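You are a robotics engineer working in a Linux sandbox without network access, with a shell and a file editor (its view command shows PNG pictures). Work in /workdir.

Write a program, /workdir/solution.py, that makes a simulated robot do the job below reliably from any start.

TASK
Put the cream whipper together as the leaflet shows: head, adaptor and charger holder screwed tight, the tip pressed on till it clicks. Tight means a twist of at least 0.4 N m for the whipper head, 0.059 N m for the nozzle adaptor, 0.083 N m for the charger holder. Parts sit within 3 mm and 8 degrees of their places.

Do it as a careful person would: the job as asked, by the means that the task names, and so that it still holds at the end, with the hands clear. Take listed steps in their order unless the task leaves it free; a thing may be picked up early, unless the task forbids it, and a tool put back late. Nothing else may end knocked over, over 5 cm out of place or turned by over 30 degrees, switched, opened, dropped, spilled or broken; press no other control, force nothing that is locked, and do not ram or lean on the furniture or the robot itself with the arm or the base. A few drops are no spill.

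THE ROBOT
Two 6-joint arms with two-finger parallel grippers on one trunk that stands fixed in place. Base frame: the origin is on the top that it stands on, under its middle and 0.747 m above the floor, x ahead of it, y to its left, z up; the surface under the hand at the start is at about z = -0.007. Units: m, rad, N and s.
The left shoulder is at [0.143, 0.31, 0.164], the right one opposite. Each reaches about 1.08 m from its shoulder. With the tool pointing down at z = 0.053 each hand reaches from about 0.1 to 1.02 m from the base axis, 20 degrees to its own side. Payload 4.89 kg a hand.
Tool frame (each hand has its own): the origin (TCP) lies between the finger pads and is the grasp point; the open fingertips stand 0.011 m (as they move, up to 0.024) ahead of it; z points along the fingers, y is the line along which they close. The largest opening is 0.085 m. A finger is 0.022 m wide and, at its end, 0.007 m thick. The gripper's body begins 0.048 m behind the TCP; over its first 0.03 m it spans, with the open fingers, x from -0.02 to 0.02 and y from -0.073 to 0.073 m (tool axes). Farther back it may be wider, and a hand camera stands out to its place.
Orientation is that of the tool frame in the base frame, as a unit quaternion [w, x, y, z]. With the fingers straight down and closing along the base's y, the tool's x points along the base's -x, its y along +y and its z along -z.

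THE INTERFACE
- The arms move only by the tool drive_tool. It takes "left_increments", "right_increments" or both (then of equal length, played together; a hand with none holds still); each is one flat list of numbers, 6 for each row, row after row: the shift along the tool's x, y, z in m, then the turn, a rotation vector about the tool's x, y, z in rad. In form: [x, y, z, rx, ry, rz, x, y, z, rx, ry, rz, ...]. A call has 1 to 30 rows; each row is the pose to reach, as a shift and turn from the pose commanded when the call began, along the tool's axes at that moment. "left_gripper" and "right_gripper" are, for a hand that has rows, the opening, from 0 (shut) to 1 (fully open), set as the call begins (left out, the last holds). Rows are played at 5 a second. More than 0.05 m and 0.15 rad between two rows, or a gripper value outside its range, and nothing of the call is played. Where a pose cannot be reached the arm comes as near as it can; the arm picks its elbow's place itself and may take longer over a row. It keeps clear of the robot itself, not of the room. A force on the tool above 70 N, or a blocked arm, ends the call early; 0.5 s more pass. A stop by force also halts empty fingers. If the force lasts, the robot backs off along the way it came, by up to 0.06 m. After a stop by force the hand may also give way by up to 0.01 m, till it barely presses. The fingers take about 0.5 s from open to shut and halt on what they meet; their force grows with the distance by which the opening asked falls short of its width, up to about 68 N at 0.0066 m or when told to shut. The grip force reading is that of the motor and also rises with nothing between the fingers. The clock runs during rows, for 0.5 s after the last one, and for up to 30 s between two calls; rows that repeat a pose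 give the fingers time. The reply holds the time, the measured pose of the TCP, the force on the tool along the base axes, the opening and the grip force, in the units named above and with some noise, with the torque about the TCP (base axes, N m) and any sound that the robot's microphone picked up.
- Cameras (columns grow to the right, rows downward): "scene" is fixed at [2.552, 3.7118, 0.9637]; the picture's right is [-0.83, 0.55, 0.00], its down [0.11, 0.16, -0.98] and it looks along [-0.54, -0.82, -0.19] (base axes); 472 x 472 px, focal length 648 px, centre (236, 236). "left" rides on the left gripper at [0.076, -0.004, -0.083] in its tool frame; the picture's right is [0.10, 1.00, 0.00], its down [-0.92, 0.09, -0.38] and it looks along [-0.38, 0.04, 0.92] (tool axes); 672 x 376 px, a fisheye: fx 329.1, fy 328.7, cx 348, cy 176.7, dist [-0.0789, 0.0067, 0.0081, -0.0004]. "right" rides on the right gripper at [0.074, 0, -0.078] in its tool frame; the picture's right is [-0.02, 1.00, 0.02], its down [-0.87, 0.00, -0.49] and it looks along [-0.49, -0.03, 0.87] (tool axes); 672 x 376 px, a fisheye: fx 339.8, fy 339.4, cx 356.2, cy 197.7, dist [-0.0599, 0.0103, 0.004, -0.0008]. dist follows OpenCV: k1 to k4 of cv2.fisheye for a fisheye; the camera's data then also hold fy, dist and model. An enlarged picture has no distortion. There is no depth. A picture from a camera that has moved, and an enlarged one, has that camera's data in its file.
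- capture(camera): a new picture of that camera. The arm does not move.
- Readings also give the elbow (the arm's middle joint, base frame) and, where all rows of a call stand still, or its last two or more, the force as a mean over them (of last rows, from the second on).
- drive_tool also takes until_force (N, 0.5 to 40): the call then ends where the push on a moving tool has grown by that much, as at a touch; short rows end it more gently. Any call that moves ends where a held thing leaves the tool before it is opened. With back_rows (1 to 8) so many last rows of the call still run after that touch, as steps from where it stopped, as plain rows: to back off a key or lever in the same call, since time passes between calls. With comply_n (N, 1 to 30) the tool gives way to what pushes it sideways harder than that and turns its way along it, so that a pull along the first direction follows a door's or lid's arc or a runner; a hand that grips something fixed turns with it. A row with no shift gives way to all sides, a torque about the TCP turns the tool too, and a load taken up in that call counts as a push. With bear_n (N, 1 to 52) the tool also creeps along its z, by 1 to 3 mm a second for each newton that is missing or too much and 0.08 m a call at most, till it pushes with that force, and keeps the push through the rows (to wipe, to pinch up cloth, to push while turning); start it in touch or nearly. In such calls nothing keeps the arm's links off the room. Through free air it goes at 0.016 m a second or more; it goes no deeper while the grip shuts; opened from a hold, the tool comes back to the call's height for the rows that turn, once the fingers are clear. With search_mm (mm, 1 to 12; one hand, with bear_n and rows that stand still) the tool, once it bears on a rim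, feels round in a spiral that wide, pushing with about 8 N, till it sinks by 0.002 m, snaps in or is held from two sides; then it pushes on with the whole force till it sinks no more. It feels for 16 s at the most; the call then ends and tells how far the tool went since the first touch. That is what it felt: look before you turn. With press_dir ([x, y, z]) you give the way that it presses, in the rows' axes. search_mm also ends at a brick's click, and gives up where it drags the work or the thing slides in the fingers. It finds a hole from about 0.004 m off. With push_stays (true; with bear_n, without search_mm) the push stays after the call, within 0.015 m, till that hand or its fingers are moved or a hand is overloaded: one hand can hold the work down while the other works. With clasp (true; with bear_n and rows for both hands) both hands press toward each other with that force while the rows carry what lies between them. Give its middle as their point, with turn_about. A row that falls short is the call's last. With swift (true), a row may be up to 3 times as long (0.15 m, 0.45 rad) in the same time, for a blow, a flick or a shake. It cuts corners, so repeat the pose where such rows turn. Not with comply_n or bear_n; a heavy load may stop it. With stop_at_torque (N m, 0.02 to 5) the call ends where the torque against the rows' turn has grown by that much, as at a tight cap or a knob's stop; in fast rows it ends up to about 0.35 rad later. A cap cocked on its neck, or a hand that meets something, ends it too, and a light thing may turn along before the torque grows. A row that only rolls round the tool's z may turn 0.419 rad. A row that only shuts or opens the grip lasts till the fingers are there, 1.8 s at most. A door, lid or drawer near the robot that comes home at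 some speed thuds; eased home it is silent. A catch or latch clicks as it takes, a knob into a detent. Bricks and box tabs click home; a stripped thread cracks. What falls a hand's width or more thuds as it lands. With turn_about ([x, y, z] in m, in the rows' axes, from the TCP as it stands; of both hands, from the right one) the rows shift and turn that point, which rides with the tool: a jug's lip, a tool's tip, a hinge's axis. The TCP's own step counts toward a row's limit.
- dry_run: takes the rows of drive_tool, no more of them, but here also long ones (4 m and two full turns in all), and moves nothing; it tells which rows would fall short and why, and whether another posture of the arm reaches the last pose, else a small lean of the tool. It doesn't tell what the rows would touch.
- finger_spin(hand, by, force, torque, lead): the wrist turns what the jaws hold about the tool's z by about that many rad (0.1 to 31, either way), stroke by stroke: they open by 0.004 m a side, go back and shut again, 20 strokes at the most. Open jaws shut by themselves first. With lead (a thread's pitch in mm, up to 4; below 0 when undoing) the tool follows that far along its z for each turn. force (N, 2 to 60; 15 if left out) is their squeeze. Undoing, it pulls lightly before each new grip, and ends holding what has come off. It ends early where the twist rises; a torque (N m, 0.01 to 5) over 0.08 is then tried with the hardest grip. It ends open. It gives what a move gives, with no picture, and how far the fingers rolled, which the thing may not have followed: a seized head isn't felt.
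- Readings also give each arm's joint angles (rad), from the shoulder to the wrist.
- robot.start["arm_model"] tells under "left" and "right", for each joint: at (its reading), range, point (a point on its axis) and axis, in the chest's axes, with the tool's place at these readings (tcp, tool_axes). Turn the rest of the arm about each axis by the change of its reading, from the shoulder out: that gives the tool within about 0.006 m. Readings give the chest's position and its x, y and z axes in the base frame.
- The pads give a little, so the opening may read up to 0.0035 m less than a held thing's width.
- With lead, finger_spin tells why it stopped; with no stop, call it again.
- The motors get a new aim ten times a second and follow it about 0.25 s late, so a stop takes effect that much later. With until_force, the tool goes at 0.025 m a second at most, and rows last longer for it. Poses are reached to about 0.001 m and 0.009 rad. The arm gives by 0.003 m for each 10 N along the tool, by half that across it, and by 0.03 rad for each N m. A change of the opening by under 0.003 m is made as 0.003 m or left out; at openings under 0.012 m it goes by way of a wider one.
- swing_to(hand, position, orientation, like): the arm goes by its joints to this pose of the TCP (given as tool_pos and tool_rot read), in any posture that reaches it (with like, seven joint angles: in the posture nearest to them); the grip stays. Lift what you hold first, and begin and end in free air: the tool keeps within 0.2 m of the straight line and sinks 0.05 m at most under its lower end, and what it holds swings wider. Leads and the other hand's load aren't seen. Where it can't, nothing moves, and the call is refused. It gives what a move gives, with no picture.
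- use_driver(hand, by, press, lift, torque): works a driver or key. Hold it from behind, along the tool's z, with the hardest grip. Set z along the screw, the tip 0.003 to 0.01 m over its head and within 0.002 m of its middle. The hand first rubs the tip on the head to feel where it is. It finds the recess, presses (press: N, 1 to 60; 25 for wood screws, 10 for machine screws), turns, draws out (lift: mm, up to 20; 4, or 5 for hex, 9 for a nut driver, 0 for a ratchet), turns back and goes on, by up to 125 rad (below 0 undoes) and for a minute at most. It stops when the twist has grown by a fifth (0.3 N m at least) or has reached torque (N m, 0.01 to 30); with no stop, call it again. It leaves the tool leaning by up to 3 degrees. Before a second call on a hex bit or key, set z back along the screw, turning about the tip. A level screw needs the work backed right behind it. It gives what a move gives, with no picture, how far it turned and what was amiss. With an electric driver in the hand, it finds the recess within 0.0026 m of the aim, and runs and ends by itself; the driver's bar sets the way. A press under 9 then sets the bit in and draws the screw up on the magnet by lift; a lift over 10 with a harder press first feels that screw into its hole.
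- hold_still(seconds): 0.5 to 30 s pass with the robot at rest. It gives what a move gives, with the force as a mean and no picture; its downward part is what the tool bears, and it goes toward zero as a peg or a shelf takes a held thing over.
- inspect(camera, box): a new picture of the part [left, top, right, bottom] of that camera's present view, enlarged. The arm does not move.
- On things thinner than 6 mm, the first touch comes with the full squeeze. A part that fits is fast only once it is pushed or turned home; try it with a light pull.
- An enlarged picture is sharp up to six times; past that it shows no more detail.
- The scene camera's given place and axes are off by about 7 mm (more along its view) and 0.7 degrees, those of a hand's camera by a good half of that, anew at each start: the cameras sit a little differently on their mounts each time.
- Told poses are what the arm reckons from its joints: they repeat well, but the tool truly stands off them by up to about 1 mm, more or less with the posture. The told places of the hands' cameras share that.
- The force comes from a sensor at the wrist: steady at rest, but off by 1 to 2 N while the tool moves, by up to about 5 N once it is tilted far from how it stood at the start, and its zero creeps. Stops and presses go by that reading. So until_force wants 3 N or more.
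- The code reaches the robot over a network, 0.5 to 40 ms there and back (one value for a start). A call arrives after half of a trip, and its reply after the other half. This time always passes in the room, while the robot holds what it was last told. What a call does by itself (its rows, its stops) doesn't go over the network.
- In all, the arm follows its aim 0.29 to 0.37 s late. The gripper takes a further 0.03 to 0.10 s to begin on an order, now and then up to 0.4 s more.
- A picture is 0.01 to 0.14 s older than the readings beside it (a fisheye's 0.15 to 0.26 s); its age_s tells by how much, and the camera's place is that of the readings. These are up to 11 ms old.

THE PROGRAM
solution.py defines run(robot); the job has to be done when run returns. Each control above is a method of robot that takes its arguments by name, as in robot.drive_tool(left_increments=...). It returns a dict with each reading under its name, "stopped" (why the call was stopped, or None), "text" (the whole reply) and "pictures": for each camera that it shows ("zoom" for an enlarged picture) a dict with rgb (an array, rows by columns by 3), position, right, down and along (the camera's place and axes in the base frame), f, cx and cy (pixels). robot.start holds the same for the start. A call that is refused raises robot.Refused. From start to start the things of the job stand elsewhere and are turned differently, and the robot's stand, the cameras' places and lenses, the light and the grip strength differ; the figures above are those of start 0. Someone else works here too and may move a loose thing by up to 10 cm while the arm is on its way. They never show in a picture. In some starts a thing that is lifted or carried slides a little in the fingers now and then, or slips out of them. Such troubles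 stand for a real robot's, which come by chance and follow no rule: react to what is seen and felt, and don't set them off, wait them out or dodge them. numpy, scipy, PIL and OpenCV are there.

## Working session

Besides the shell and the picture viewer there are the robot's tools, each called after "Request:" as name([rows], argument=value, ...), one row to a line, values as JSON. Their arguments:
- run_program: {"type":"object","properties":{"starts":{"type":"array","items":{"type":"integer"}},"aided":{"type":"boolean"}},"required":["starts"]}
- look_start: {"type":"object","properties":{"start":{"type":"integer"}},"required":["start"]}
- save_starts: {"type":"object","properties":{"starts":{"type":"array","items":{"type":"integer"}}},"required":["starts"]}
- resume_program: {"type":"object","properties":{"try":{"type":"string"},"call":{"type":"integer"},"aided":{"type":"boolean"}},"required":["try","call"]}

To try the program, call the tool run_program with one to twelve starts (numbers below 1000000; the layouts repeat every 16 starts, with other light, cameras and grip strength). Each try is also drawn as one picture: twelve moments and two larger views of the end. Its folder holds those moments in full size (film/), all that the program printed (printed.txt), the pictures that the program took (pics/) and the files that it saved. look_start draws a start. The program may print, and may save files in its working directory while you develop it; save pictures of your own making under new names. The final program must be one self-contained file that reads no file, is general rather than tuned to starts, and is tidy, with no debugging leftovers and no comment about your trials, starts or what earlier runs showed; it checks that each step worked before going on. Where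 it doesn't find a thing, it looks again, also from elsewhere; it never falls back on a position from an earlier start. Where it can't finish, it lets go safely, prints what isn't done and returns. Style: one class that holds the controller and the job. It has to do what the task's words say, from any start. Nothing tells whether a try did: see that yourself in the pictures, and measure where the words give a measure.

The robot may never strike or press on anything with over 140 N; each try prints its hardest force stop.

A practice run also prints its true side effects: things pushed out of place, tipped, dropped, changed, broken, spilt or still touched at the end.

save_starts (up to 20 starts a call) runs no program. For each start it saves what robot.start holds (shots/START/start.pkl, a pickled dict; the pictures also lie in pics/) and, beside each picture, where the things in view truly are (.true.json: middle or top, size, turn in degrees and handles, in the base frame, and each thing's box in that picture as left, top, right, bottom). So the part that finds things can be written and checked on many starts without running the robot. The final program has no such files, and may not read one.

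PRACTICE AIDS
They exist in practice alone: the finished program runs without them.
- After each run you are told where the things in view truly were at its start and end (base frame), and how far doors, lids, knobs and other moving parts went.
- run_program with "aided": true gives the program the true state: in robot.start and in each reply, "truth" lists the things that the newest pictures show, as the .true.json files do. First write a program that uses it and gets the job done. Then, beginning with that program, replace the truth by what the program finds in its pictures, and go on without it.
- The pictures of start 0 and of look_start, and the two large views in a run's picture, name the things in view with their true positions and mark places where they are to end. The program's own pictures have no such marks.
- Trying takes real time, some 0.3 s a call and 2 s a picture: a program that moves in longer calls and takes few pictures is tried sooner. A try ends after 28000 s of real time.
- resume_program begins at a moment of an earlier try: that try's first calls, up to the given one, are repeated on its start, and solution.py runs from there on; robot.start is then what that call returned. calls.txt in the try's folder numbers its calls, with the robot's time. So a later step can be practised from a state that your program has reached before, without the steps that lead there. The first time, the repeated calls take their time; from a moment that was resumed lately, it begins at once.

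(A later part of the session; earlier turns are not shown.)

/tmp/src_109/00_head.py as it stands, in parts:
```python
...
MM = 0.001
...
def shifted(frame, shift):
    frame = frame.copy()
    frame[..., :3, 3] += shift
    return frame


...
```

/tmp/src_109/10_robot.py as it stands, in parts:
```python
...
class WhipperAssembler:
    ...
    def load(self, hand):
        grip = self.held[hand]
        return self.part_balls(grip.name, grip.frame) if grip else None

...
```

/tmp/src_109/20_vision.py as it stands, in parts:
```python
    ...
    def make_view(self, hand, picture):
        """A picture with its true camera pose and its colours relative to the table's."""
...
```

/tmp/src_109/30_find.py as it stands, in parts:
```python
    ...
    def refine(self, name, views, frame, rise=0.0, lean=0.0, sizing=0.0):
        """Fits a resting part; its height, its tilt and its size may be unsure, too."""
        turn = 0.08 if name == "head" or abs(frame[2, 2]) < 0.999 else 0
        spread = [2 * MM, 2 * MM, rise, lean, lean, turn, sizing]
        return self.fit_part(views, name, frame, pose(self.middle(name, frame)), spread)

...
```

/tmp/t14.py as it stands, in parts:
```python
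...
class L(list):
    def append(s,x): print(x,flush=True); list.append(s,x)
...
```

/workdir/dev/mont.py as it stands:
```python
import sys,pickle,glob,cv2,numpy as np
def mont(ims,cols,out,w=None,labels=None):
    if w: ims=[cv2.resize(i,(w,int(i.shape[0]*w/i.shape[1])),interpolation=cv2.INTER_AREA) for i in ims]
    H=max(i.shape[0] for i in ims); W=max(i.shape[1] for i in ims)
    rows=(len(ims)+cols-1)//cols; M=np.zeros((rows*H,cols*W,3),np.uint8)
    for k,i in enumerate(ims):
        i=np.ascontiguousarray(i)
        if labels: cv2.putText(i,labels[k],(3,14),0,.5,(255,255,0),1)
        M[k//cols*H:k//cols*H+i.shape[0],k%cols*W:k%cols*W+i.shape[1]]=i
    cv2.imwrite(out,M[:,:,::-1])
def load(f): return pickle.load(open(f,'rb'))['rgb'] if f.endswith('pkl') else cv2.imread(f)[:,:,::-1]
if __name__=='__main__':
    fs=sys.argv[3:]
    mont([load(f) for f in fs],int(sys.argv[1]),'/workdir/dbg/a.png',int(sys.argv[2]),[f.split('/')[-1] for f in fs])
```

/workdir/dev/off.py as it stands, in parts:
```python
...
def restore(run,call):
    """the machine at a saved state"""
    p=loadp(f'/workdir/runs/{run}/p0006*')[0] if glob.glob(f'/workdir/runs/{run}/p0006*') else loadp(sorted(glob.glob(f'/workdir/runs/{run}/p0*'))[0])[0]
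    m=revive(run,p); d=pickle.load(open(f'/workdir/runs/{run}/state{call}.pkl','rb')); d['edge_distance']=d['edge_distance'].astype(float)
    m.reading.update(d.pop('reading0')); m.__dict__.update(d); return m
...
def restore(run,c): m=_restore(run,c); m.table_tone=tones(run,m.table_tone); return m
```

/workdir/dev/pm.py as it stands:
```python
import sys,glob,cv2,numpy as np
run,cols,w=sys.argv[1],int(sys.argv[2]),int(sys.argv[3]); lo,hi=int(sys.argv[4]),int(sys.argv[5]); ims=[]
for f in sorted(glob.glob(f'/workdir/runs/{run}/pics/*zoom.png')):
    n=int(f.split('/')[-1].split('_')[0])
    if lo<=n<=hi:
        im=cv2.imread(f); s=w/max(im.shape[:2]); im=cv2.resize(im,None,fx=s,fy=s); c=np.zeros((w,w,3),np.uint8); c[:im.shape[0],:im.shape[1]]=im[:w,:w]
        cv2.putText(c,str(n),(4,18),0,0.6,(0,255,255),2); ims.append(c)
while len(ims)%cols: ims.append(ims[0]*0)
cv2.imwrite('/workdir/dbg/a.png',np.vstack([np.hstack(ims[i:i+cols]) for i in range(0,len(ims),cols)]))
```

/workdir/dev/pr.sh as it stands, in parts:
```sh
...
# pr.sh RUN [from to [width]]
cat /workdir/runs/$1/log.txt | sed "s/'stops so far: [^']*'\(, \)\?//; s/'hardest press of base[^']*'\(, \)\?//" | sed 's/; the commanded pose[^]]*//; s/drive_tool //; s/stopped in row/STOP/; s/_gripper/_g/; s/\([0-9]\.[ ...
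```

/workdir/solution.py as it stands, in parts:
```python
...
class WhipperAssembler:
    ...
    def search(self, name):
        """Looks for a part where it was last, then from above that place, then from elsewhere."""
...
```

```bash
cd /workdir; cp /tmp/final_109.py solution.py; grep "passed its limit" runs/0[89]*/log.txt runs/10[0-6]*/log.txt | sed 's/(the readings are from after the stop)//; s/the force on the tool//; s/runs\///; s/log.txt//' | cut -c1-250; python3 - <<'E'
import glob,re
for f in sorted(glob.glob('/workdir/runs/08[589]*/log.txt')+glob.glob('/workdir/runs/09[38]*/log.txt')+glob.glob('/workdir/runs/10[267]*/log.txt')+glob.glob('/workdir/runs/110*/log.txt')):
    L=open(f).read().split('\n'); out=[]
    for i,l in enumerate(L):
        m=re.search(r"\{'bear_n': 32\}.* \(\S+ \S+ (\S+)\) F .* w (\S+)",l)
        if m and float(m[2])>0.02:
            z=lambda l: float(re.search(r" \(\S+ \S+ (\S+)\) F ",l)[1]); z0=z(L[i-1])
            s='%.1f w%.0f'%(z0-float(m[1]),float(m[2])*1e3)
            if "'bear_n': 50" in L[i+1]: s+=' +%.1f'%(float(m[1])-z(L[i+1]))+('!' if 'limit' in L[i+1] else '')
            out.append(s+('!!' if 'limit' in l else '')+('(left)' if 'left the' in l else ''))
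    H=[re.search(r'\((\S+)\)',l)[1] for l in L if 'HOME gasket' in l]
    if out: print(f[14:26],out,H)
E
```

```text
085_start173/:#231    . R {'bear_n': 32} ['stops so far: 1, the hardest at 70 N', 'stopped in row 5 (right hand):  passed its limit at 70 N '] (241.4 -72.5 149.4) F [-0.4, 0.1, 0.1] M [0.0, -0.04, 0.0] w 0.0319
089_start189/:#182    . R {'bear_n': 32} ['stops so far: 1, the hardest at 70 N', 'stopped in row 3 (right hand):  passed its limit at 70 N '] (241.2 -70.7 149.2) F [0.2, 0.1, 1.0] M [0.02, 0.0, 0.02] w 0.0312
089_start201/:#518    . R {'by': 30, 'force': 25, 'torque': 0.25, 'lead': np.float64(2.014)} ['stops so far: 1, the hardest at 70 N', 'stopped:  passed its limit at 70 N ', 'fingers rolled: 8.552', 'strokes: 3'] (189.1 38.7 204.5) F [-3.6, -3.7, 13.6
090_start206/:#573    . R {'bear_n': 5} ['stops so far: 1, the hardest at 70 N', 'stopped in row 9 (right hand):  passed its limit at 70 N '] (366.1 -171.4 27.8) F [0.8, 1.1, -0.7] M [-0.14, 0.13, 0.01] w 0.0
093_start225/:#176    . L {'bear_n': 50} ['stopped in row 8 (left hand):  passed its limit at 70 N '] (449.3 -106.0 160.9) F [-1.4, 0.7, 6.0] M [-0.14, 0.01, -0.03] w 0.0332
093_start227/:#729    . R {'bear_n': 50} ['heard: snap', 'stopped in row 3 (right hand):  passed its limit at 70 N '] (361.6 139.4 227.6) F [-0.4, -0.7, 3.3] M [-0.09, 0.07, 0.02] w 0.0
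102_start188/:#204    . R {'bear_n': 32} ['stopped in row 4 (right hand):  passed its limit at 70 N '] (134.7 -104.7 142.6) F [-0.9, -0.3, 1.2] M [0.05, 0.02, -0.01] w 0.0312
102_start224/:#400    . L {'left_gripper': 0.0} ['stopped in row 1 (left hand):  passed its limit at 94 N '] (449.6 118.8 26.0) F [0.8, 0.3, 1.3] M [0.02, 0.08, -0.02] w 0.002
105_start225/:#271    . L {'bear_n': 32} ['stopped in row 8 (left hand):  passed its limit at 70 N '] (449.3 -105.7 156.4) F [-1.9, 0.8, 0.4] M [-0.08, -0.27, -0.01] w 0.0229
085_start160 ['4.4 w32 +0.2'] ['0.2']
085_start161 ['5.8 w34 +0.4'] ['0.2']
085_start163 ['5.0 w30 +0.1'] ['0.8']
085_start167 ['5.6 w33 +0.1'] ['0.7']
085_start169 ['5.4 w31 +0.2'] ['-0.3']
085_start170 ['0.6 w32 +0.1'] ['0.9']
085_start171 ['5.8 w33 +0.2'] ['0.9']
085_start172 ['5.4 w31 +0.2'] ['0.5']
085_start173 ['4.4 w32 +0.6!!'] ['0.7']
085_start174 ['4.6 w34 +0.3'] ['0.8']
085_start175 ['4.6 w30 +0.8'] ['-0.2']
088_start176 ['5.7 w31 +0.4'] ['0.4']
088_start177 ['5.5 w34 +0.9'] ['-0.3']
088_start178 ['2.2 w32 +0.2'] ['0.2']
088_start179 ['5.4 w30 +0.2'] ['-0.3']
088_start180 ['5.3 w31 +0.3'] ['0.6']
088_start181 ['6.4 w33 +0.4'] ['0.4']
088_start182 ['5.0 w32 +0.3'] ['1.0']
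088_start183 ['5.5 w33 +0.3'] ['0.1']
088_start184 ['4.6 w34 +0.2'] ['0.9']
088_start185 ['3.8 w31 +0.2'] ['1.1']
088_start186 ['5.5 w32 +0.5'] ['0.2']
088_start187 ['5.1 w32 +0.1'] ['-0.1']
089_start189 ['4.1 w31 +0.8!!'] ['-0.5']
089_start190 ['6.2 w35 +0.3'] ['-0.3']
089_start191 ['3.4 w30 +0.6'] ['-0.0']
089_start192 ['0.4 w30 +0.1'] ['0.6']
089_start195 ['5.6 w30 +0.2'] ['0.6']
089_start197 ['6.2 w33 +0.3'] ['-0.7']
089_start201 ['5.0 w31 +0.1'] ['-0.4']
089_start202 ['5.7 w31 +0.2'] ['-0.1']
089_start204 ['1.4 w31 +0.4'] ['-0.7']
089_start206 ['4.6 w34 +0.3'] ['0.6']
089_start222 ['6.6 w34 +0.2'] ['-0.1']
093_start188 ['3.9 w32 +0.2'] ['-0.3']
093_start224 ['3.7 w31 +0.2'] ['0.6']
093_start225 ['1.6 w35 +0.0!', '5.5 w34 +0.3'] ['6.0', '-0.2']
093_start226 ['4.8 w31 +0.2'] ['0.5']
093_start227 ['0.6 w30 +0.2'] ['0.4']
093_start228 ['4.7 w31 +0.1'] ['0.8']
093_start229 ['5.2 w32 +0.2'] ['0.7']
093_start231 ['6.1 w33 +0.2'] ['-0.2']
093_start232 ['4.7 w32 +0.2'] ['1.1']
093_start233 ['5.3 w30 +0.1'] ['0.8']
093_start234 ['4.7 w32 +0.2'] ['0.3']
098_start227 ['5.9 w30 +0.1'] ['0.3']
098_start229 ['5.2 w32 +0.2'] ['0.6']
098_start230 ['5.7 w33 +0.3'] ['1.0']
098_start232 ['5.3 w32 +0.6'] ['0.8']
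098_start233 ['4.1 w30 +0.3'] ['0.5']
102_start188 ['5.1 w31 +0.1!!'] ['0.5']
102_start225 ['0.6 w32 +6.5'] ['-9.5']
102_start226 ['4.5 w31 +0.2'] ['0.5']
102_start227 ['5.3 w30 +0.2'] ['0.9']
102_start228 ['2.6 w32 +0.1'] ['0.4']
102_start233 ['4.7 w30 +0.2'] ['1.1']
102_start234 ['4.5 w32 +0.2'] ['-0.0']
106_start236 ['5.2 w32'] ['0.3']
106_start237 ['6.3 w33'] ['-1.0']
106_start238 ['5.2 w34'] ['0.9']
106_start239 ['6.3 w32'] ['0.3']
106_start240 ['3.3 w32 +2.2'] ['0.3']
106_start241 ['4.3 w33'] ['1.3']
106_start242 ['5.3 w31'] ['0.6']
106_start243 ['4.8 w31'] ['1.2']
106_start244 ['3.9 w31'] ['0.5']
106_start245 ['4.4 w32 +1.5'] ['0.6']
106_start246 ['5.5 w33'] ['0.6']
107_start230 ['6.7 w33 +0.2', '0.5 w32 +0.3'] ['1.2']
107_start235 ['5.4 w32 +0.1', '0.2 w33 +0.3'] ['-1.3']
107_start241 ['5.1 w33 +0.2', '0.4 w33 +0.3'] ['0.4']
107_start246 ['5.9 w34 +0.1', '0.7 w34 +0.0'] ['0.4']
110_start248 ['3.9 w30 +0.1', '0.4 w33 +0.0'] ['0.2']
110_start250 ['5.7 w30 +0.3', '0.5 w30 +0.2'] ['0.9']
110_start251 ['4.1 w33 +0.3', '0.7 w33 +0.3'] ['-0.2']
```

```bash
cd /workdir/dev; cat > c248.py <<'E'
exec(open('off.py').read())
import json
m=restore('110_start248',196)
def V(n):
    p=json.load(open(f'/workdir/runs/109_start248/pics/{n}_zoom.json')); p['rgb']=cv2.imread(f'/workdir/runs/109_start248/pics/{n}_zoom.png')[...,::-1]; return m.make_view('left',p)
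ims=[]
for pair in ((222,227),(247,252)):
    vs=[V(n) for n in pair]
    for d in ((0,0,0),(0,-2,0),(0,-4,0),(1,2,1),(-2,1,-1)):
        F=shifted(m.parts['gasket'],np.array(d)*MM); out=[]
        for k in range(3):
            fit=m.refine('gasket',vs,F,MM,0.05); F=fit.frame; out.append('%.2f %.1fdeg'%(fit.quality,np.degrees(np.hypot(*F[:2,2]))))
        print(pair,d,out,F[:3,3]*1e3)
E
python3 c248.py; tail -95 ../runs/109_start251/calls.txt | head -22 | awk '{d=$2-p; p=$2; printf "%s:%.1f%s ", $1, d, substr($4,1,1)}'; echo; sed -n '165,260p' ../runs/109_start256/calls.txt | awk '{d=$2-p; p=$2; printf "%s:%.1f%s ", $1, d, substr($4,1,1)}'; python3 pm.py 109_start256 5 280 185 300
```

```text
(222, 227) (0, 0, 0) ['0.50 7.7deg', '0.50 7.8deg', '0.50 7.8deg'] [ 344.1171 -175.1248  122.7157]
(222, 227) (0, -2, 0) ['0.50 7.7deg', '0.50 7.8deg', '0.50 7.8deg'] [ 344.1161 -175.1241  122.7166]
(222, 227) (0, -4, 0) ['0.50 7.7deg', '0.50 7.8deg', '0.50 7.8deg'] [ 344.1172 -175.1257  122.7152]
(222, 227) (1, 2, 1) ['0.50 7.7deg', '0.50 7.8deg', '0.50 7.8deg'] [ 344.1146 -175.1233  122.719 ]
(222, 227) (-2, 1, -1) ['0.50 7.7deg', '0.50 7.8deg', '0.50 7.8deg'] [ 344.1154 -175.1213  122.7164]
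(247, 252) (0, 0, 0) ['0.55 0.3deg', '0.55 0.3deg', '0.55 0.3deg'] [ 345.9901 -178.1606  119.6772]
(247, 252) (0, -2, 0) ['0.55 0.3deg', '0.55 0.3deg', '0.55 0.3deg'] [ 345.9887 -178.1606  119.6775]
(247, 252) (0, -4, 0) ['0.55 0.3deg', '0.55 0.3deg', '0.55 0.3deg'] [ 345.9895 -178.1604  119.677 ]
(247, 252) (1, 2, 1) ['0.55 0.3deg', '0.55 0.3deg', '0.55 0.3deg'] [ 345.9893 -178.1603  119.6771]
(247, 252) (-2, 1, -1) ['0.55 0.3deg', '0.55 0.3deg', '0.55 0.3deg'] [ 345.9888 -178.1606  119.6769]
664:1253.4d 665:2.8d 666:0.8d 667:0.0i 668:2.2d 669:4.3d 670:1.1h 671:0.0i 672:1.1d 673:0.8d 674:1.1d 675:2.2d 676:1.0d 677:1.3d 678:1.0h 679:0.0i 680:1.6d 681:1.1h 682:1.9d 683:1.4d 684:0.1i 685:4.3d 
165:325.2h 166:0.0i 167:0.9d 168:1.0d 169:1.0d 170:1.0d 171:1.0d 172:1.0d 173:1.0d 174:1.5d 175:1.0d 176:1.2d 177:1.1d 178:0.8d 179:0.8d 180:1.8d 181:2.2d 182:2.8d 183:1.3d 184:1.1h 185:0.6d 186:1.0d 187:1.2d 188:4.3d 189:1.0h 190:0.0c 191:3.1d 192:1.0h 193:0.0c 194:3.1d 195:1.1h 196:0.0c 197:3.0d 198:1.1h 199:0.0c 200:3.1d 201:1.0h 202:0.0c 203:1.1d 204:1.2d 205:1.0h 206:0.0c 207:3.1d 208:1.1h 209:0.0c 210:3.1d 211:1.0h 212:0.0c 213:3.1d 214:1.0h 215:0.0c 216:3.1d 217:1.0h 218:0.0c 219:1.1d 220:2.3d 221:1.1h 222:0.0c 223:3.1d 224:1.0h 225:0.0c 226:3.1d 227:1.0h 228:0.0c 229:3.1d 230:1.0h 231:0.1c 232:3.0d 233:1.1h 234:0.0c 235:1.0d 236:0.9d 237:0.8d 238:0.8d 239:2.6d 240:1.0h 241:0.1c 242:3.1d 243:1.0h 244:0.0c 245:3.1d 246:1.0h 247:0.0c 248:3.1d 249:1.0h 250:0.1c 251:3.1d 252:1.0h 253:0.0c 254:3.6d 255:0.7d 256:0.1i 257:4.3d 258:2.8d 259:0.8d 260:0.0i 
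```

View /workdir/dbg/a.png

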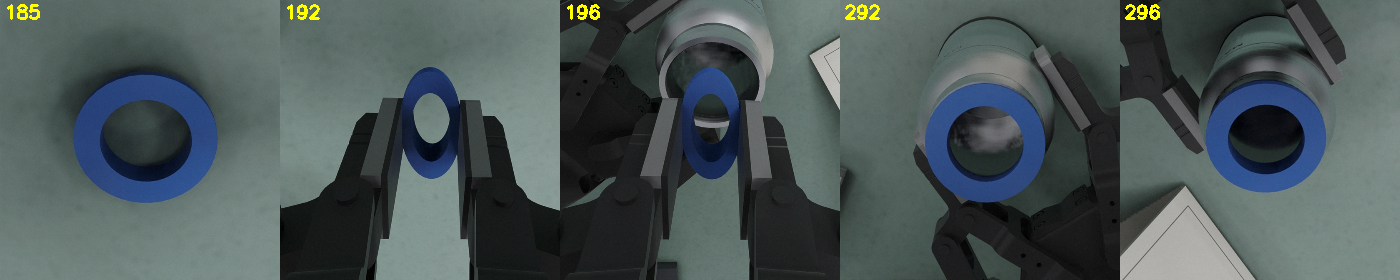

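```bash
cd /workdir; grep -n "def come_over\|def feel_top\|def even_gasket\|def fasten\|even_gasket" -r src dev/*.py
```

```text
src/45_act.py:225:    def come_over(self, name, offset, opening, closed, turning=False):
src/45_act.py:320:    def feel_top(self, name, forces=()):
src/45_act.py:341:    def even_gasket(self):
src/45_act.py:371:    def fasten(self, name):
src/45_act.py:385:            self.even_gasket()
dev/e107.py:11:    def even_gasket(self):
dev/e107.py:32:            self.even_gasket()
dev/e107.py:45:    try: WhipperAssembler.even_gasket(s)
dev/e107.py:47:Dev.even_gasket = _cg
dev/full.py:92:    def fasten(s, n):
dev/full.py:106:    try: WhipperAssembler.even_gasket(s)
dev/full.py:108:Dev.even_gasket = _cg
```

```bash
cd /workdir; cat src/45_act.py
```

```text
    # ------------------------------------------------------------------ taking and putting down

    def grasp(self, hand, name, carried=False):
        """Shuts the jaws on a part and checks that it is between them."""
        self.set_jaws(hand, 0)
        tool, width = self.tool(hand), self.width(hand)
        wanted, across = self.span(name, tool), not self.lengthwise(name, tool)
        if not (0.2 * wanted if name == "gasket" else wanted - 5 * MM) < width < wanted + 3 * MM:
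            self.set_jaws(hand, max(width, wanted) + JAW_PLAY)
            self.forget(name)
            raise RuntimeError(f"the {name} is not between the fingers")
        frame = np.linalg.inv(tool) @ (self.gripped(name, tool) if name == "gasket" and across else self.parts[name])
        if carried and across:
            frame = pose(frame[:3, 3] * [1, 0, 1], frame[:3, 2] * [1, 0, 1], frame[:3, 0])
        self.held[hand] = SimpleNamespace(name=name, frame=frame, width=width, span=wanted, pick=tool, carried=carried,
                                          squash=width / wanted if name == "gasket" and across else 1.0)

    def lost(self, hand):
        return abs(self.width(hand) - self.held[hand].width) > 4 * MM

    def release(self, hand):
        """Opens the jaws and lifts them clear of the part."""
        name, frame = self.held[hand].name, self.tool(hand) @ self.held[hand].frame
        self.set_jaws(hand, self.held[hand].span + JAW_PLAY)
        self.held[hand] = None
        self.note(name, frame)
        if not self.withdraw(hand, UP * self.hover(name)):
            self.withdraw(hand, -0.04 * self.tool(hand)[:3, 2])

    def measure_grip(self, hand):
        """Sees how a carried part sits in the fingers; gives how far its foot is from where it was thought to be.

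        The size of a squashed ring tells little of its distance, so that is kept unless it has plainly changed.
        """
        grip = self.held[hand]
        view = self.zoom_on(hand, grip.name, self.tool(hand) @ grip.frame)
        if self.lost(hand):
            raise RuntimeError(f"the {grip.name} has left the fingers")
        before, pivot = view.tool @ grip.frame, view.tool @ motion(UP * 0.015)
        spread = np.array([MM, 0.4 * MM, MM, 0.01, 0.05, 0.03 if grip.name == "head" else 0.01, 0])
        fit = self.fit_part([view], grip.name, before, pivot, spread, grip.squash)
        slid = self.fit_part([view], grip.name, before, pivot, spread * [3, 1, 3, 1, 3, 1, 0], grip.squash)
        if slid.quality > max(1.2 * fit.quality, 1.8 * LEAST_FIT[grip.name]):
            fit = slid
        if fit.quality < LEAST_FIT[grip.name]:
            raise RuntimeError(f"the {grip.name} can't be made out in the fingers")
        drift, ray = (fit.frame - before)[:3, 3] @ view.tool[:3, 2], (fit.frame - view.camera)[:3, 3]
        if grip.squash < 1 and abs(drift) < 3 * MM:
            fit.frame = shifted(fit.frame, -ray * drift / (ray @ view.tool[:3, 2]))
        grip.frame = np.linalg.inv(view.tool) @ fit.frame
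        return np.linalg.norm((fit.frame - before)[:3, 3])

    def take(self, hand, name, pick):
        width, grip = self.span(name, pick), np.linalg.inv(self.parts[name]) @ pick
        self.park(OTHER[hand], self.parts[name][:3, 3])
        self.set_jaws(hand, width + 2 * JAW_PLAY)
        self.go(hand, shifted(pick, UP * self.hover(name)))
        self.sight(hand, name)
        pick = self.parts[name] @ grip
        self.set_jaws(hand, width + JAW_PLAY)
        self.align(hand, shifted(pick, UP * (self.hover(name) - 0.012)), 0.7 * MM)
        self.lower(hand, (self.tool(hand) - pick)[2, 3], 0.025, until_force=6)
        if (self.tool(hand) - pick)[2, 3] > 3 * MM:
            self.forget(name)
            raise RuntimeError(f"the fingers met something above the {name}")
        self.grasp(hand, name, carried=True)
        self.lower(hand, -self.hover(name))
        self.measure_grip(hand)

    def put_down(self, hand, frame, height=0.03):
        """Puts the carried part down on the table in a given frame, by feel alone if it can't be made out."""
        grip = self.held[hand]
        self.go(hand, shifted(frame, UP * height) @ np.linalg.inv(grip.frame))
        with contextlib.suppress(RuntimeError):
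            self.measure_grip(hand)
            self.align(hand, shifted(frame, UP * 0.008) @ np.linalg.inv(grip.frame), 2 * MM)
        self.touch(hand, (self.tool(hand) @ grip.frame - frame)[2, 3] + 4 * MM, 0.008)
        self.release(hand)
        self.forget(grip.name)

    def put_aside(self, hand):
        """Puts the carried part back, or at another free place; from well above, since it may have swung down."""
        grip = self.held[hand]
        self.note(grip.name, grip.pick @ grip.frame)
        spots = self.handy_spots(grip.name)
        if self.random.random() > self.variety:
            spots = np.vstack([self.footprint(grip.name, self.parts[grip.name]), spots])
        score, frame = self.choose_stand(hand, grip.name, grip.pick, np.eye(4), spots, self.obstacles(hand))
        if score == -np.inf:
            raise RuntimeError(f"there is no place to put the {grip.name} down")
        self.put_down(hand, frame, 0.025 + 0.8 * self.length(grip.name))

    def drag(self, name):
        """Draws a part that is hemmed in a little way into the open."""
        choice = self.choose_drag(name)
        if not choice:
            raise RuntimeError(f"no hand gets at the {name}")
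        hand, tool, shift = choice
        self.park(OTHER[hand], self.parts[name][:3, 3])
        self.set_jaws(hand, 0)
        self.go(hand, shifted(tool, UP * 0.03))
        self.align(hand, shifted(tool, UP * 0.008), MM)
        if self.touch(hand, 0.014, 0.008):
            way = np.outer(np.linspace(0, 1, 13), shift) - UP * 2 * MM
            self.drive(hand, np.hstack([way @ tool[:3, :3], 0 * way]), until_force=20)
            self.note(name, shifted(self.parts[name], 0.55 * shift))
        self.withdraw(hand, UP * 0.03)
        self.forget(name)

    def relocate(self, name, spots=None):
        """Moves a part to one of the spots, or to where it is easier to take, and finds it there."""
        if spots is None:
            spots = self.handy_spots(name)
        move = self.choose_move(name, spots, self.free_hands())
        if not move and self.steadied():
            self.let_go()
            move = self.choose_move(name, spots, HANDS)
        if move:
            hand, pick, frame = move
            place = frame @ np.linalg.inv(self.parts[name]) @ pick
            self.take(hand, name, pick)
            self.put_down(hand, pose(frame[:3, 3], frame[:3, 2], (place @ self.held[hand].frame)[:3, 0]))
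        else:
            self.drag(name)
        self.locate(name)

    def locate(self, name):
        if name not in self.parts and not self.search(name):
            self.let_go()
            raise RuntimeError(f"the {name} is nowhere to be seen")

    # ------------------------------------------------------------------ steadying the bottle

    def steadied(self):
        return self.helper is not None and self.held[self.helper] is not None and not self.held[self.helper].carried

    def helping_arm(self):
        """Balls that fill the helping arm while it steadies the bottle."""
        if self.hold is None:
            return np.zeros((0, 4))
        return self.arm_balls(self.helper, self.hold, 2 * self.radius("bottle"))

    def top_part(self):
        return "head" if "head" in self.fitted else "bottle"

    def arrange(self):
        """Sees to it that the bottle stands where one hand can steady it and the other can work on it."""
        def in_place():
            frame = self.parts["bottle"]
            return self.site is not None and frame[2, 2] > 0.99 and np.linalg.norm(frame[:3, 3] - self.site) < 0.008

        self.locate("bottle")
        for _ in range(4):
            if self.steadied() or in_place():
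                return
            self.hold = self.site = None
            found = self.choose_site()
            if len(self.fitted) > 1 and not found:
                break
            if not in_place():
                self.relocate("bottle", self.site[None] if found else None)
        raise RuntimeError("the bottle can't be steadied")

    def steady(self):
        if self.steadied():
            return
        hand = self.helper
        self.park(self.worker)
        self.set_jaws(hand, OPEN)
        hold = self.skeleton(hand, self.hold)[0][0]
        self.go(hand, self.before_hold(hand, self.hold))
        hold = shifted(hold, (self.parts["bottle"][:3, 3] - self.site) * [1, 1, 0])
        self.sight(hand, self.top_part())
        self.align(hand, hold @ motion(-UP * (STAND_OFF - 0.005)), MM)
        try:
            self.align(hand, hold, MM)
            self.grasp(hand, "bottle")
        except RuntimeError:
            self.set_jaws(hand, OPEN)
            self.withdraw(hand, -hold[:3, 2] * STAND_OFF)
            raise

    def let_go(self):
        if self.steadied():
            self.park(self.worker)
            self.set_jaws(self.helper, OPEN)
            self.held[self.helper] = None
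            self.withdraw(self.helper, -self.tool(self.helper)[:3, 2] * STAND_OFF)

    # ------------------------------------------------------------------ fitting the parts

    def foot_above(self, hand, stage):
        grip = self.held[hand]
        return (self.tool(hand) @ grip.frame)[2, 3] - self.seat(grip.name, stage)[2]

    def set_on(self, name):
        """Carries the part in the working hand to its seat and lowers it as far as it goes."""
        hand, grip = self.worker, self.held[self.worker]
        for _ in range(4):
            score, place = self.choose_place(hand, name, grip.frame, self.joints(hand), self.helping_arm(), -MM)
            if score == -np.inf:
                raise RuntimeError(f"the {name} can't be set on in this grip")
            self.go(hand, shifted(place, self.seat(name, 0) - self.seat(name, 1) + UP * 0.02), low=True)
            if self.measure_grip(hand) < 2 * MM:
                break
        frame = pose(self.seat(name, 0) + UP * 0.005, UP, (self.tool(hand) @ grip.frame)[:3, 0])
        self.align(hand, frame @ np.linalg.inv(grip.frame))
        self.touch(hand, self.foot_above(hand, 2) + 2 * MM)
        if name == "tip":
            self.press(hand, 26)
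        if self.foot_above(hand, 1) > {"gasket": 4, "adaptor": 8, "holder": 8}.get(name, 2) * MM:
            self.press(hand, {"piston": 20, "tip": 36}.get(name, 10), search_mm=3)
        if self.lost(hand) or self.foot_above(hand, 0) > {"gasket": 2, "tip": -1.5}.get(name, -1) * MM:
            raise RuntimeError(f"the {name} did not go on")
        grip.carried = False
        self.note(name, self.tool(hand) @ grip.frame)

    def summit(self, name):
        """The way from a part's foot to the middle of its top; of the head, to the top of its valve port."""
        if name == "head":
            return self.parts[name][:3, 0] * PORTS["valve port"] * MM * self.scale + UP * self.length("valve port")
        return UP * self.length(name)

    def come_over(self, name, offset, opening, closed, turning=False):
        """Brings the working hand, pointing down, over a part on the whipper.

        Gives how far it has to go down for the fingertips to be at an offset from the part's foot.
        """
        hand, frame = self.worker, self.parts[name]
        foot = np.r_[self.seat(name, 1)[:2], frame[2, 3]]
        frames = pose(foot + offset + UP * self.fingertip(closed), -UP, heading(np.radians(np.arange(0, 360, 5))))
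        q = self.solve(hand, frames)
        room = self.clearance(hand, q, self.obstacles(hand, [name, "bottle", "gasket"]), opening, closed)
        if name == "head" and turning:
            room[np.abs(frames[:, :3, 1] @ frame[:3, 1]) > 0.65] = -1
        ease = self.roll_left(hand, q) if turning else -np.abs(q - self.joints(hand))[:, 5]
        best = np.argmax(100 * np.minimum(room, 0.006) + 0.1 * np.nan_to_num(ease))
        if room[best] < -MM:
            raise RuntimeError(f"there is no room above the {name}")
        drop = (self.summit(name) - offset)[2] + self.radius(name) * np.hypot(*frame[:2, 2]) + 0.008
        self.set_jaws(hand, opening)
        self.go(hand, shifted(frames[best], UP * (drop + 0.014)), low=True)
        self.align(hand, shifted(frames[best], UP * drop), 0.35 * MM if turning else 0.7 * MM)
        return (self.tool(hand) - frames[best])[2, 3]

    def reach_round(self, name):
        """Puts the open fingers round a part on the whipper from above, with the wrist wound back."""
        hand, width = self.worker, 2 * self.radius(name)
        if self.held[hand]:
            self.release(hand)
        self.parts[name][2, 3] = min(self.parts[name][2, 3], self.seat(name, 1)[2])
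        height = (GRIPS[name][0] + 1) * MM * self.scale
        drop = self.come_over(name, UP * height, width + JAW_PLAY, width, turning=True)
        if self.lower(hand, drop, 0.025, until_force=6)["stopped"]:
            self.forget(name)
            raise RuntimeError(f"the fingers met something above the {name}")

    def wind_down(self, name):
        """Screws a part down in long strokes until the twist rises."""
        hand = self.worker
        for _ in range(16):
            if not self.held[hand] or self.roll_left(hand, self.joints(hand)) < 0.5:
                self.reach_round(name)
                self.grasp(hand, name)
            angle = min(self.roll_left(hand, self.joints(hand)), 2.99)
            sink = PITCHES[name] * MM * self.scale * angle / (2 * np.pi)
            if self.turn(hand, self.seat(name, 1), angle, sink, stop_at_torque=0.3)["stopped"]:
                break
        self.reach_round(name)

    def spin_down(self, name):
        """Spins a light part down between the fingers until the twist rises."""
        hand = self.worker
        self.reach_round(name)
        self.grasp(hand, name)
        force, torque = (25, 0.25) if name == "holder" else (15, 0.1)
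        lead = PITCHES[name] * self.scale
        for _ in range(3):
            reply = self.call("finger_spin", hand=hand, by=30, force=force, torque=torque, lead=lead)
            if "stopped" in reply["text"]:
                break
        self.note(name, self.tool(hand) @ self.held[hand].frame)
        self.held[hand] = None
        if self.roll_left(hand, self.joints(hand)) < 0.7:
            self.roll(hand, -1.2)

    def work_free(self, name):
        """Works a part past a stiff spot with short, firm twists, easing off after each, until it turns lightly."""
        hand, opening = self.worker, 2 * self.radius(name) + JAW_PLAY / 2
        self.reach_round(name)
        unloaded, stroke, light = self.twist(hand), 0.15, 0.0
        for _ in range(STROKES):
            if self.roll_left(hand, self.joints(hand)) < 0.5:
                self.set_jaws(hand, opening)
                self.roll(hand, -2.8)
            if self.roll(hand, stroke, opening=0)["stopped"] or light > 1.2:
                break
            twist = self.twist(hand) - unloaded
            light = light + stroke if twist < 0.2 else 0.0
            if not light:
                self.drive(hand, [(0, 0, 0, 0, 0, 0.01), (0, 0, 0, 0, 0, 0.06 * (twist < 0.52) - stroke)], opening)
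                stroke = np.clip(stroke + 0.05 * (0.8 - twist), 0.12, 0.3)
        self.set_jaws(hand, opening)

    def tighten(self, name):
        """Twists the part between the fingers a little at a time, well past tight; gives the twist that it took."""
        hand, twists = self.worker, [0.0]
        self.rest()
        unloaded = self.twist(hand)
        self.grasp(hand, name)
        for _ in range(25):
            self.drive(hand, [(0, 0, 0, 0, 0, 0.02)] * 3)
            twists.append(self.twist(hand) - unloaded)
            if min(twists[-2:]) > max(2 * TWISTS[name], TWISTS[name] + 0.1):
                break
        self.release(hand)
        return sorted(twists)[-2]

    def feel_top(self, name, forces=()):
        """Finds a part's height with the fingertips on its top, after pushing it harder and harder till it is home."""
        hand, home = self.worker, self.seat(name, 2)
        opening = 0.03 * self.scale if name == "gasket" else 0.0
        self.come_over(name, self.summit(name), opening, opening)
        to_foot = self.fingertip(opening) - TIP_GIVE * (1 + max(forces, default=0) / 50) + self.summit(name)[2]

        def gap():
            return self.tool(hand)[2, 3] - to_foot - home[2]

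        touched = self.touch(hand, gap() + 5 * MM)
        for force in forces:
            if touched and not (name == "tip" and self.clicked):
                self.press(hand, force, rows=20 if force > 50 else 8)
        height = gap()
        self.withdraw(hand, UP * 0.04)
        self.note(name, pose(home + UP * height, UP, self.parts[name][:3, 0]))
        if not touched or height < -4.5 * MM:
            self.forget(name)
            raise RuntimeError(f"the {name} is not on its seat")

    def even_gasket(self):
        """Pushes the gasket in once more, crosswise, and makes sure that it lies level in the bottle's mouth."""
        hand = self.worker
        self.roll(hand, np.copysign(np.pi / 2, self.roll_left(hand, self.joints(hand)) - JOINT_HIGH[5]))
        self.feel_top("gasket", PUSHES["gasket"])
        frame = self.parts["gasket"]
        views = self.look_at(frame[:3, 3] + UP * 0.016, 0.048, 0.055, ["bottle", "gasket"])
        fit = self.refine("gasket", views, self.refine("gasket", views, frame, MM, 0.05).frame, MM, 0.05)
        if fit.quality < 1.2 * LEAST_FIT["gasket"]:
            self.forget("gasket")
            raise RuntimeError("the gasket is not on its seat")
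        if np.hypot(*fit.frame[:2, 2]) > 0.04 + 0.1 * self.variety:
            raise RuntimeError("the gasket is cocked")

    def is_home(self, name):
        return self.parts[name][2, 3] - self.seat(name, 2)[2] < 2.6 * MM

    def screw(self, name):
        """Screws a part down as far as it goes and finds out how far that is."""
        (self.wind_down if name == "head" else self.spin_down)(name)
        twist = self.tighten(name)
        print(f"The {name} takes a twist of {twist:.2f} N m.")
        if name == "head":
            self.measure(name)
            miss = (self.parts[name][:3, 3] - self.seat(name, 2)) * [1, 1, 0]
            self.note("bottle", shifted(self.parts["bottle"], miss))
        self.feel_top(name)
        if twist < 1.2 * TWISTS[name]:
            raise RuntimeError(f"the {name} is not tight")

    def fasten(self, name):
        """Screws or pushes a part home and checks that it got there."""
        hand = self.worker
        if name in TWISTS:
            self.screw(name)
            for _ in range(BOUTS):
                if name == "holder" and not self.is_home(name):
                    self.work_free(name)
                    self.screw(name)
        else:
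            if self.held[hand]:
                self.release(hand)
            self.feel_top(name, PUSHES[name])
        if name == "gasket":
            self.even_gasket()
        if not self.is_home(name):
            raise RuntimeError(f"the {name} is not home")
        self.fitted[name] = np.linalg.inv(self.parts["bottle"]) @ self.parts[name]
```

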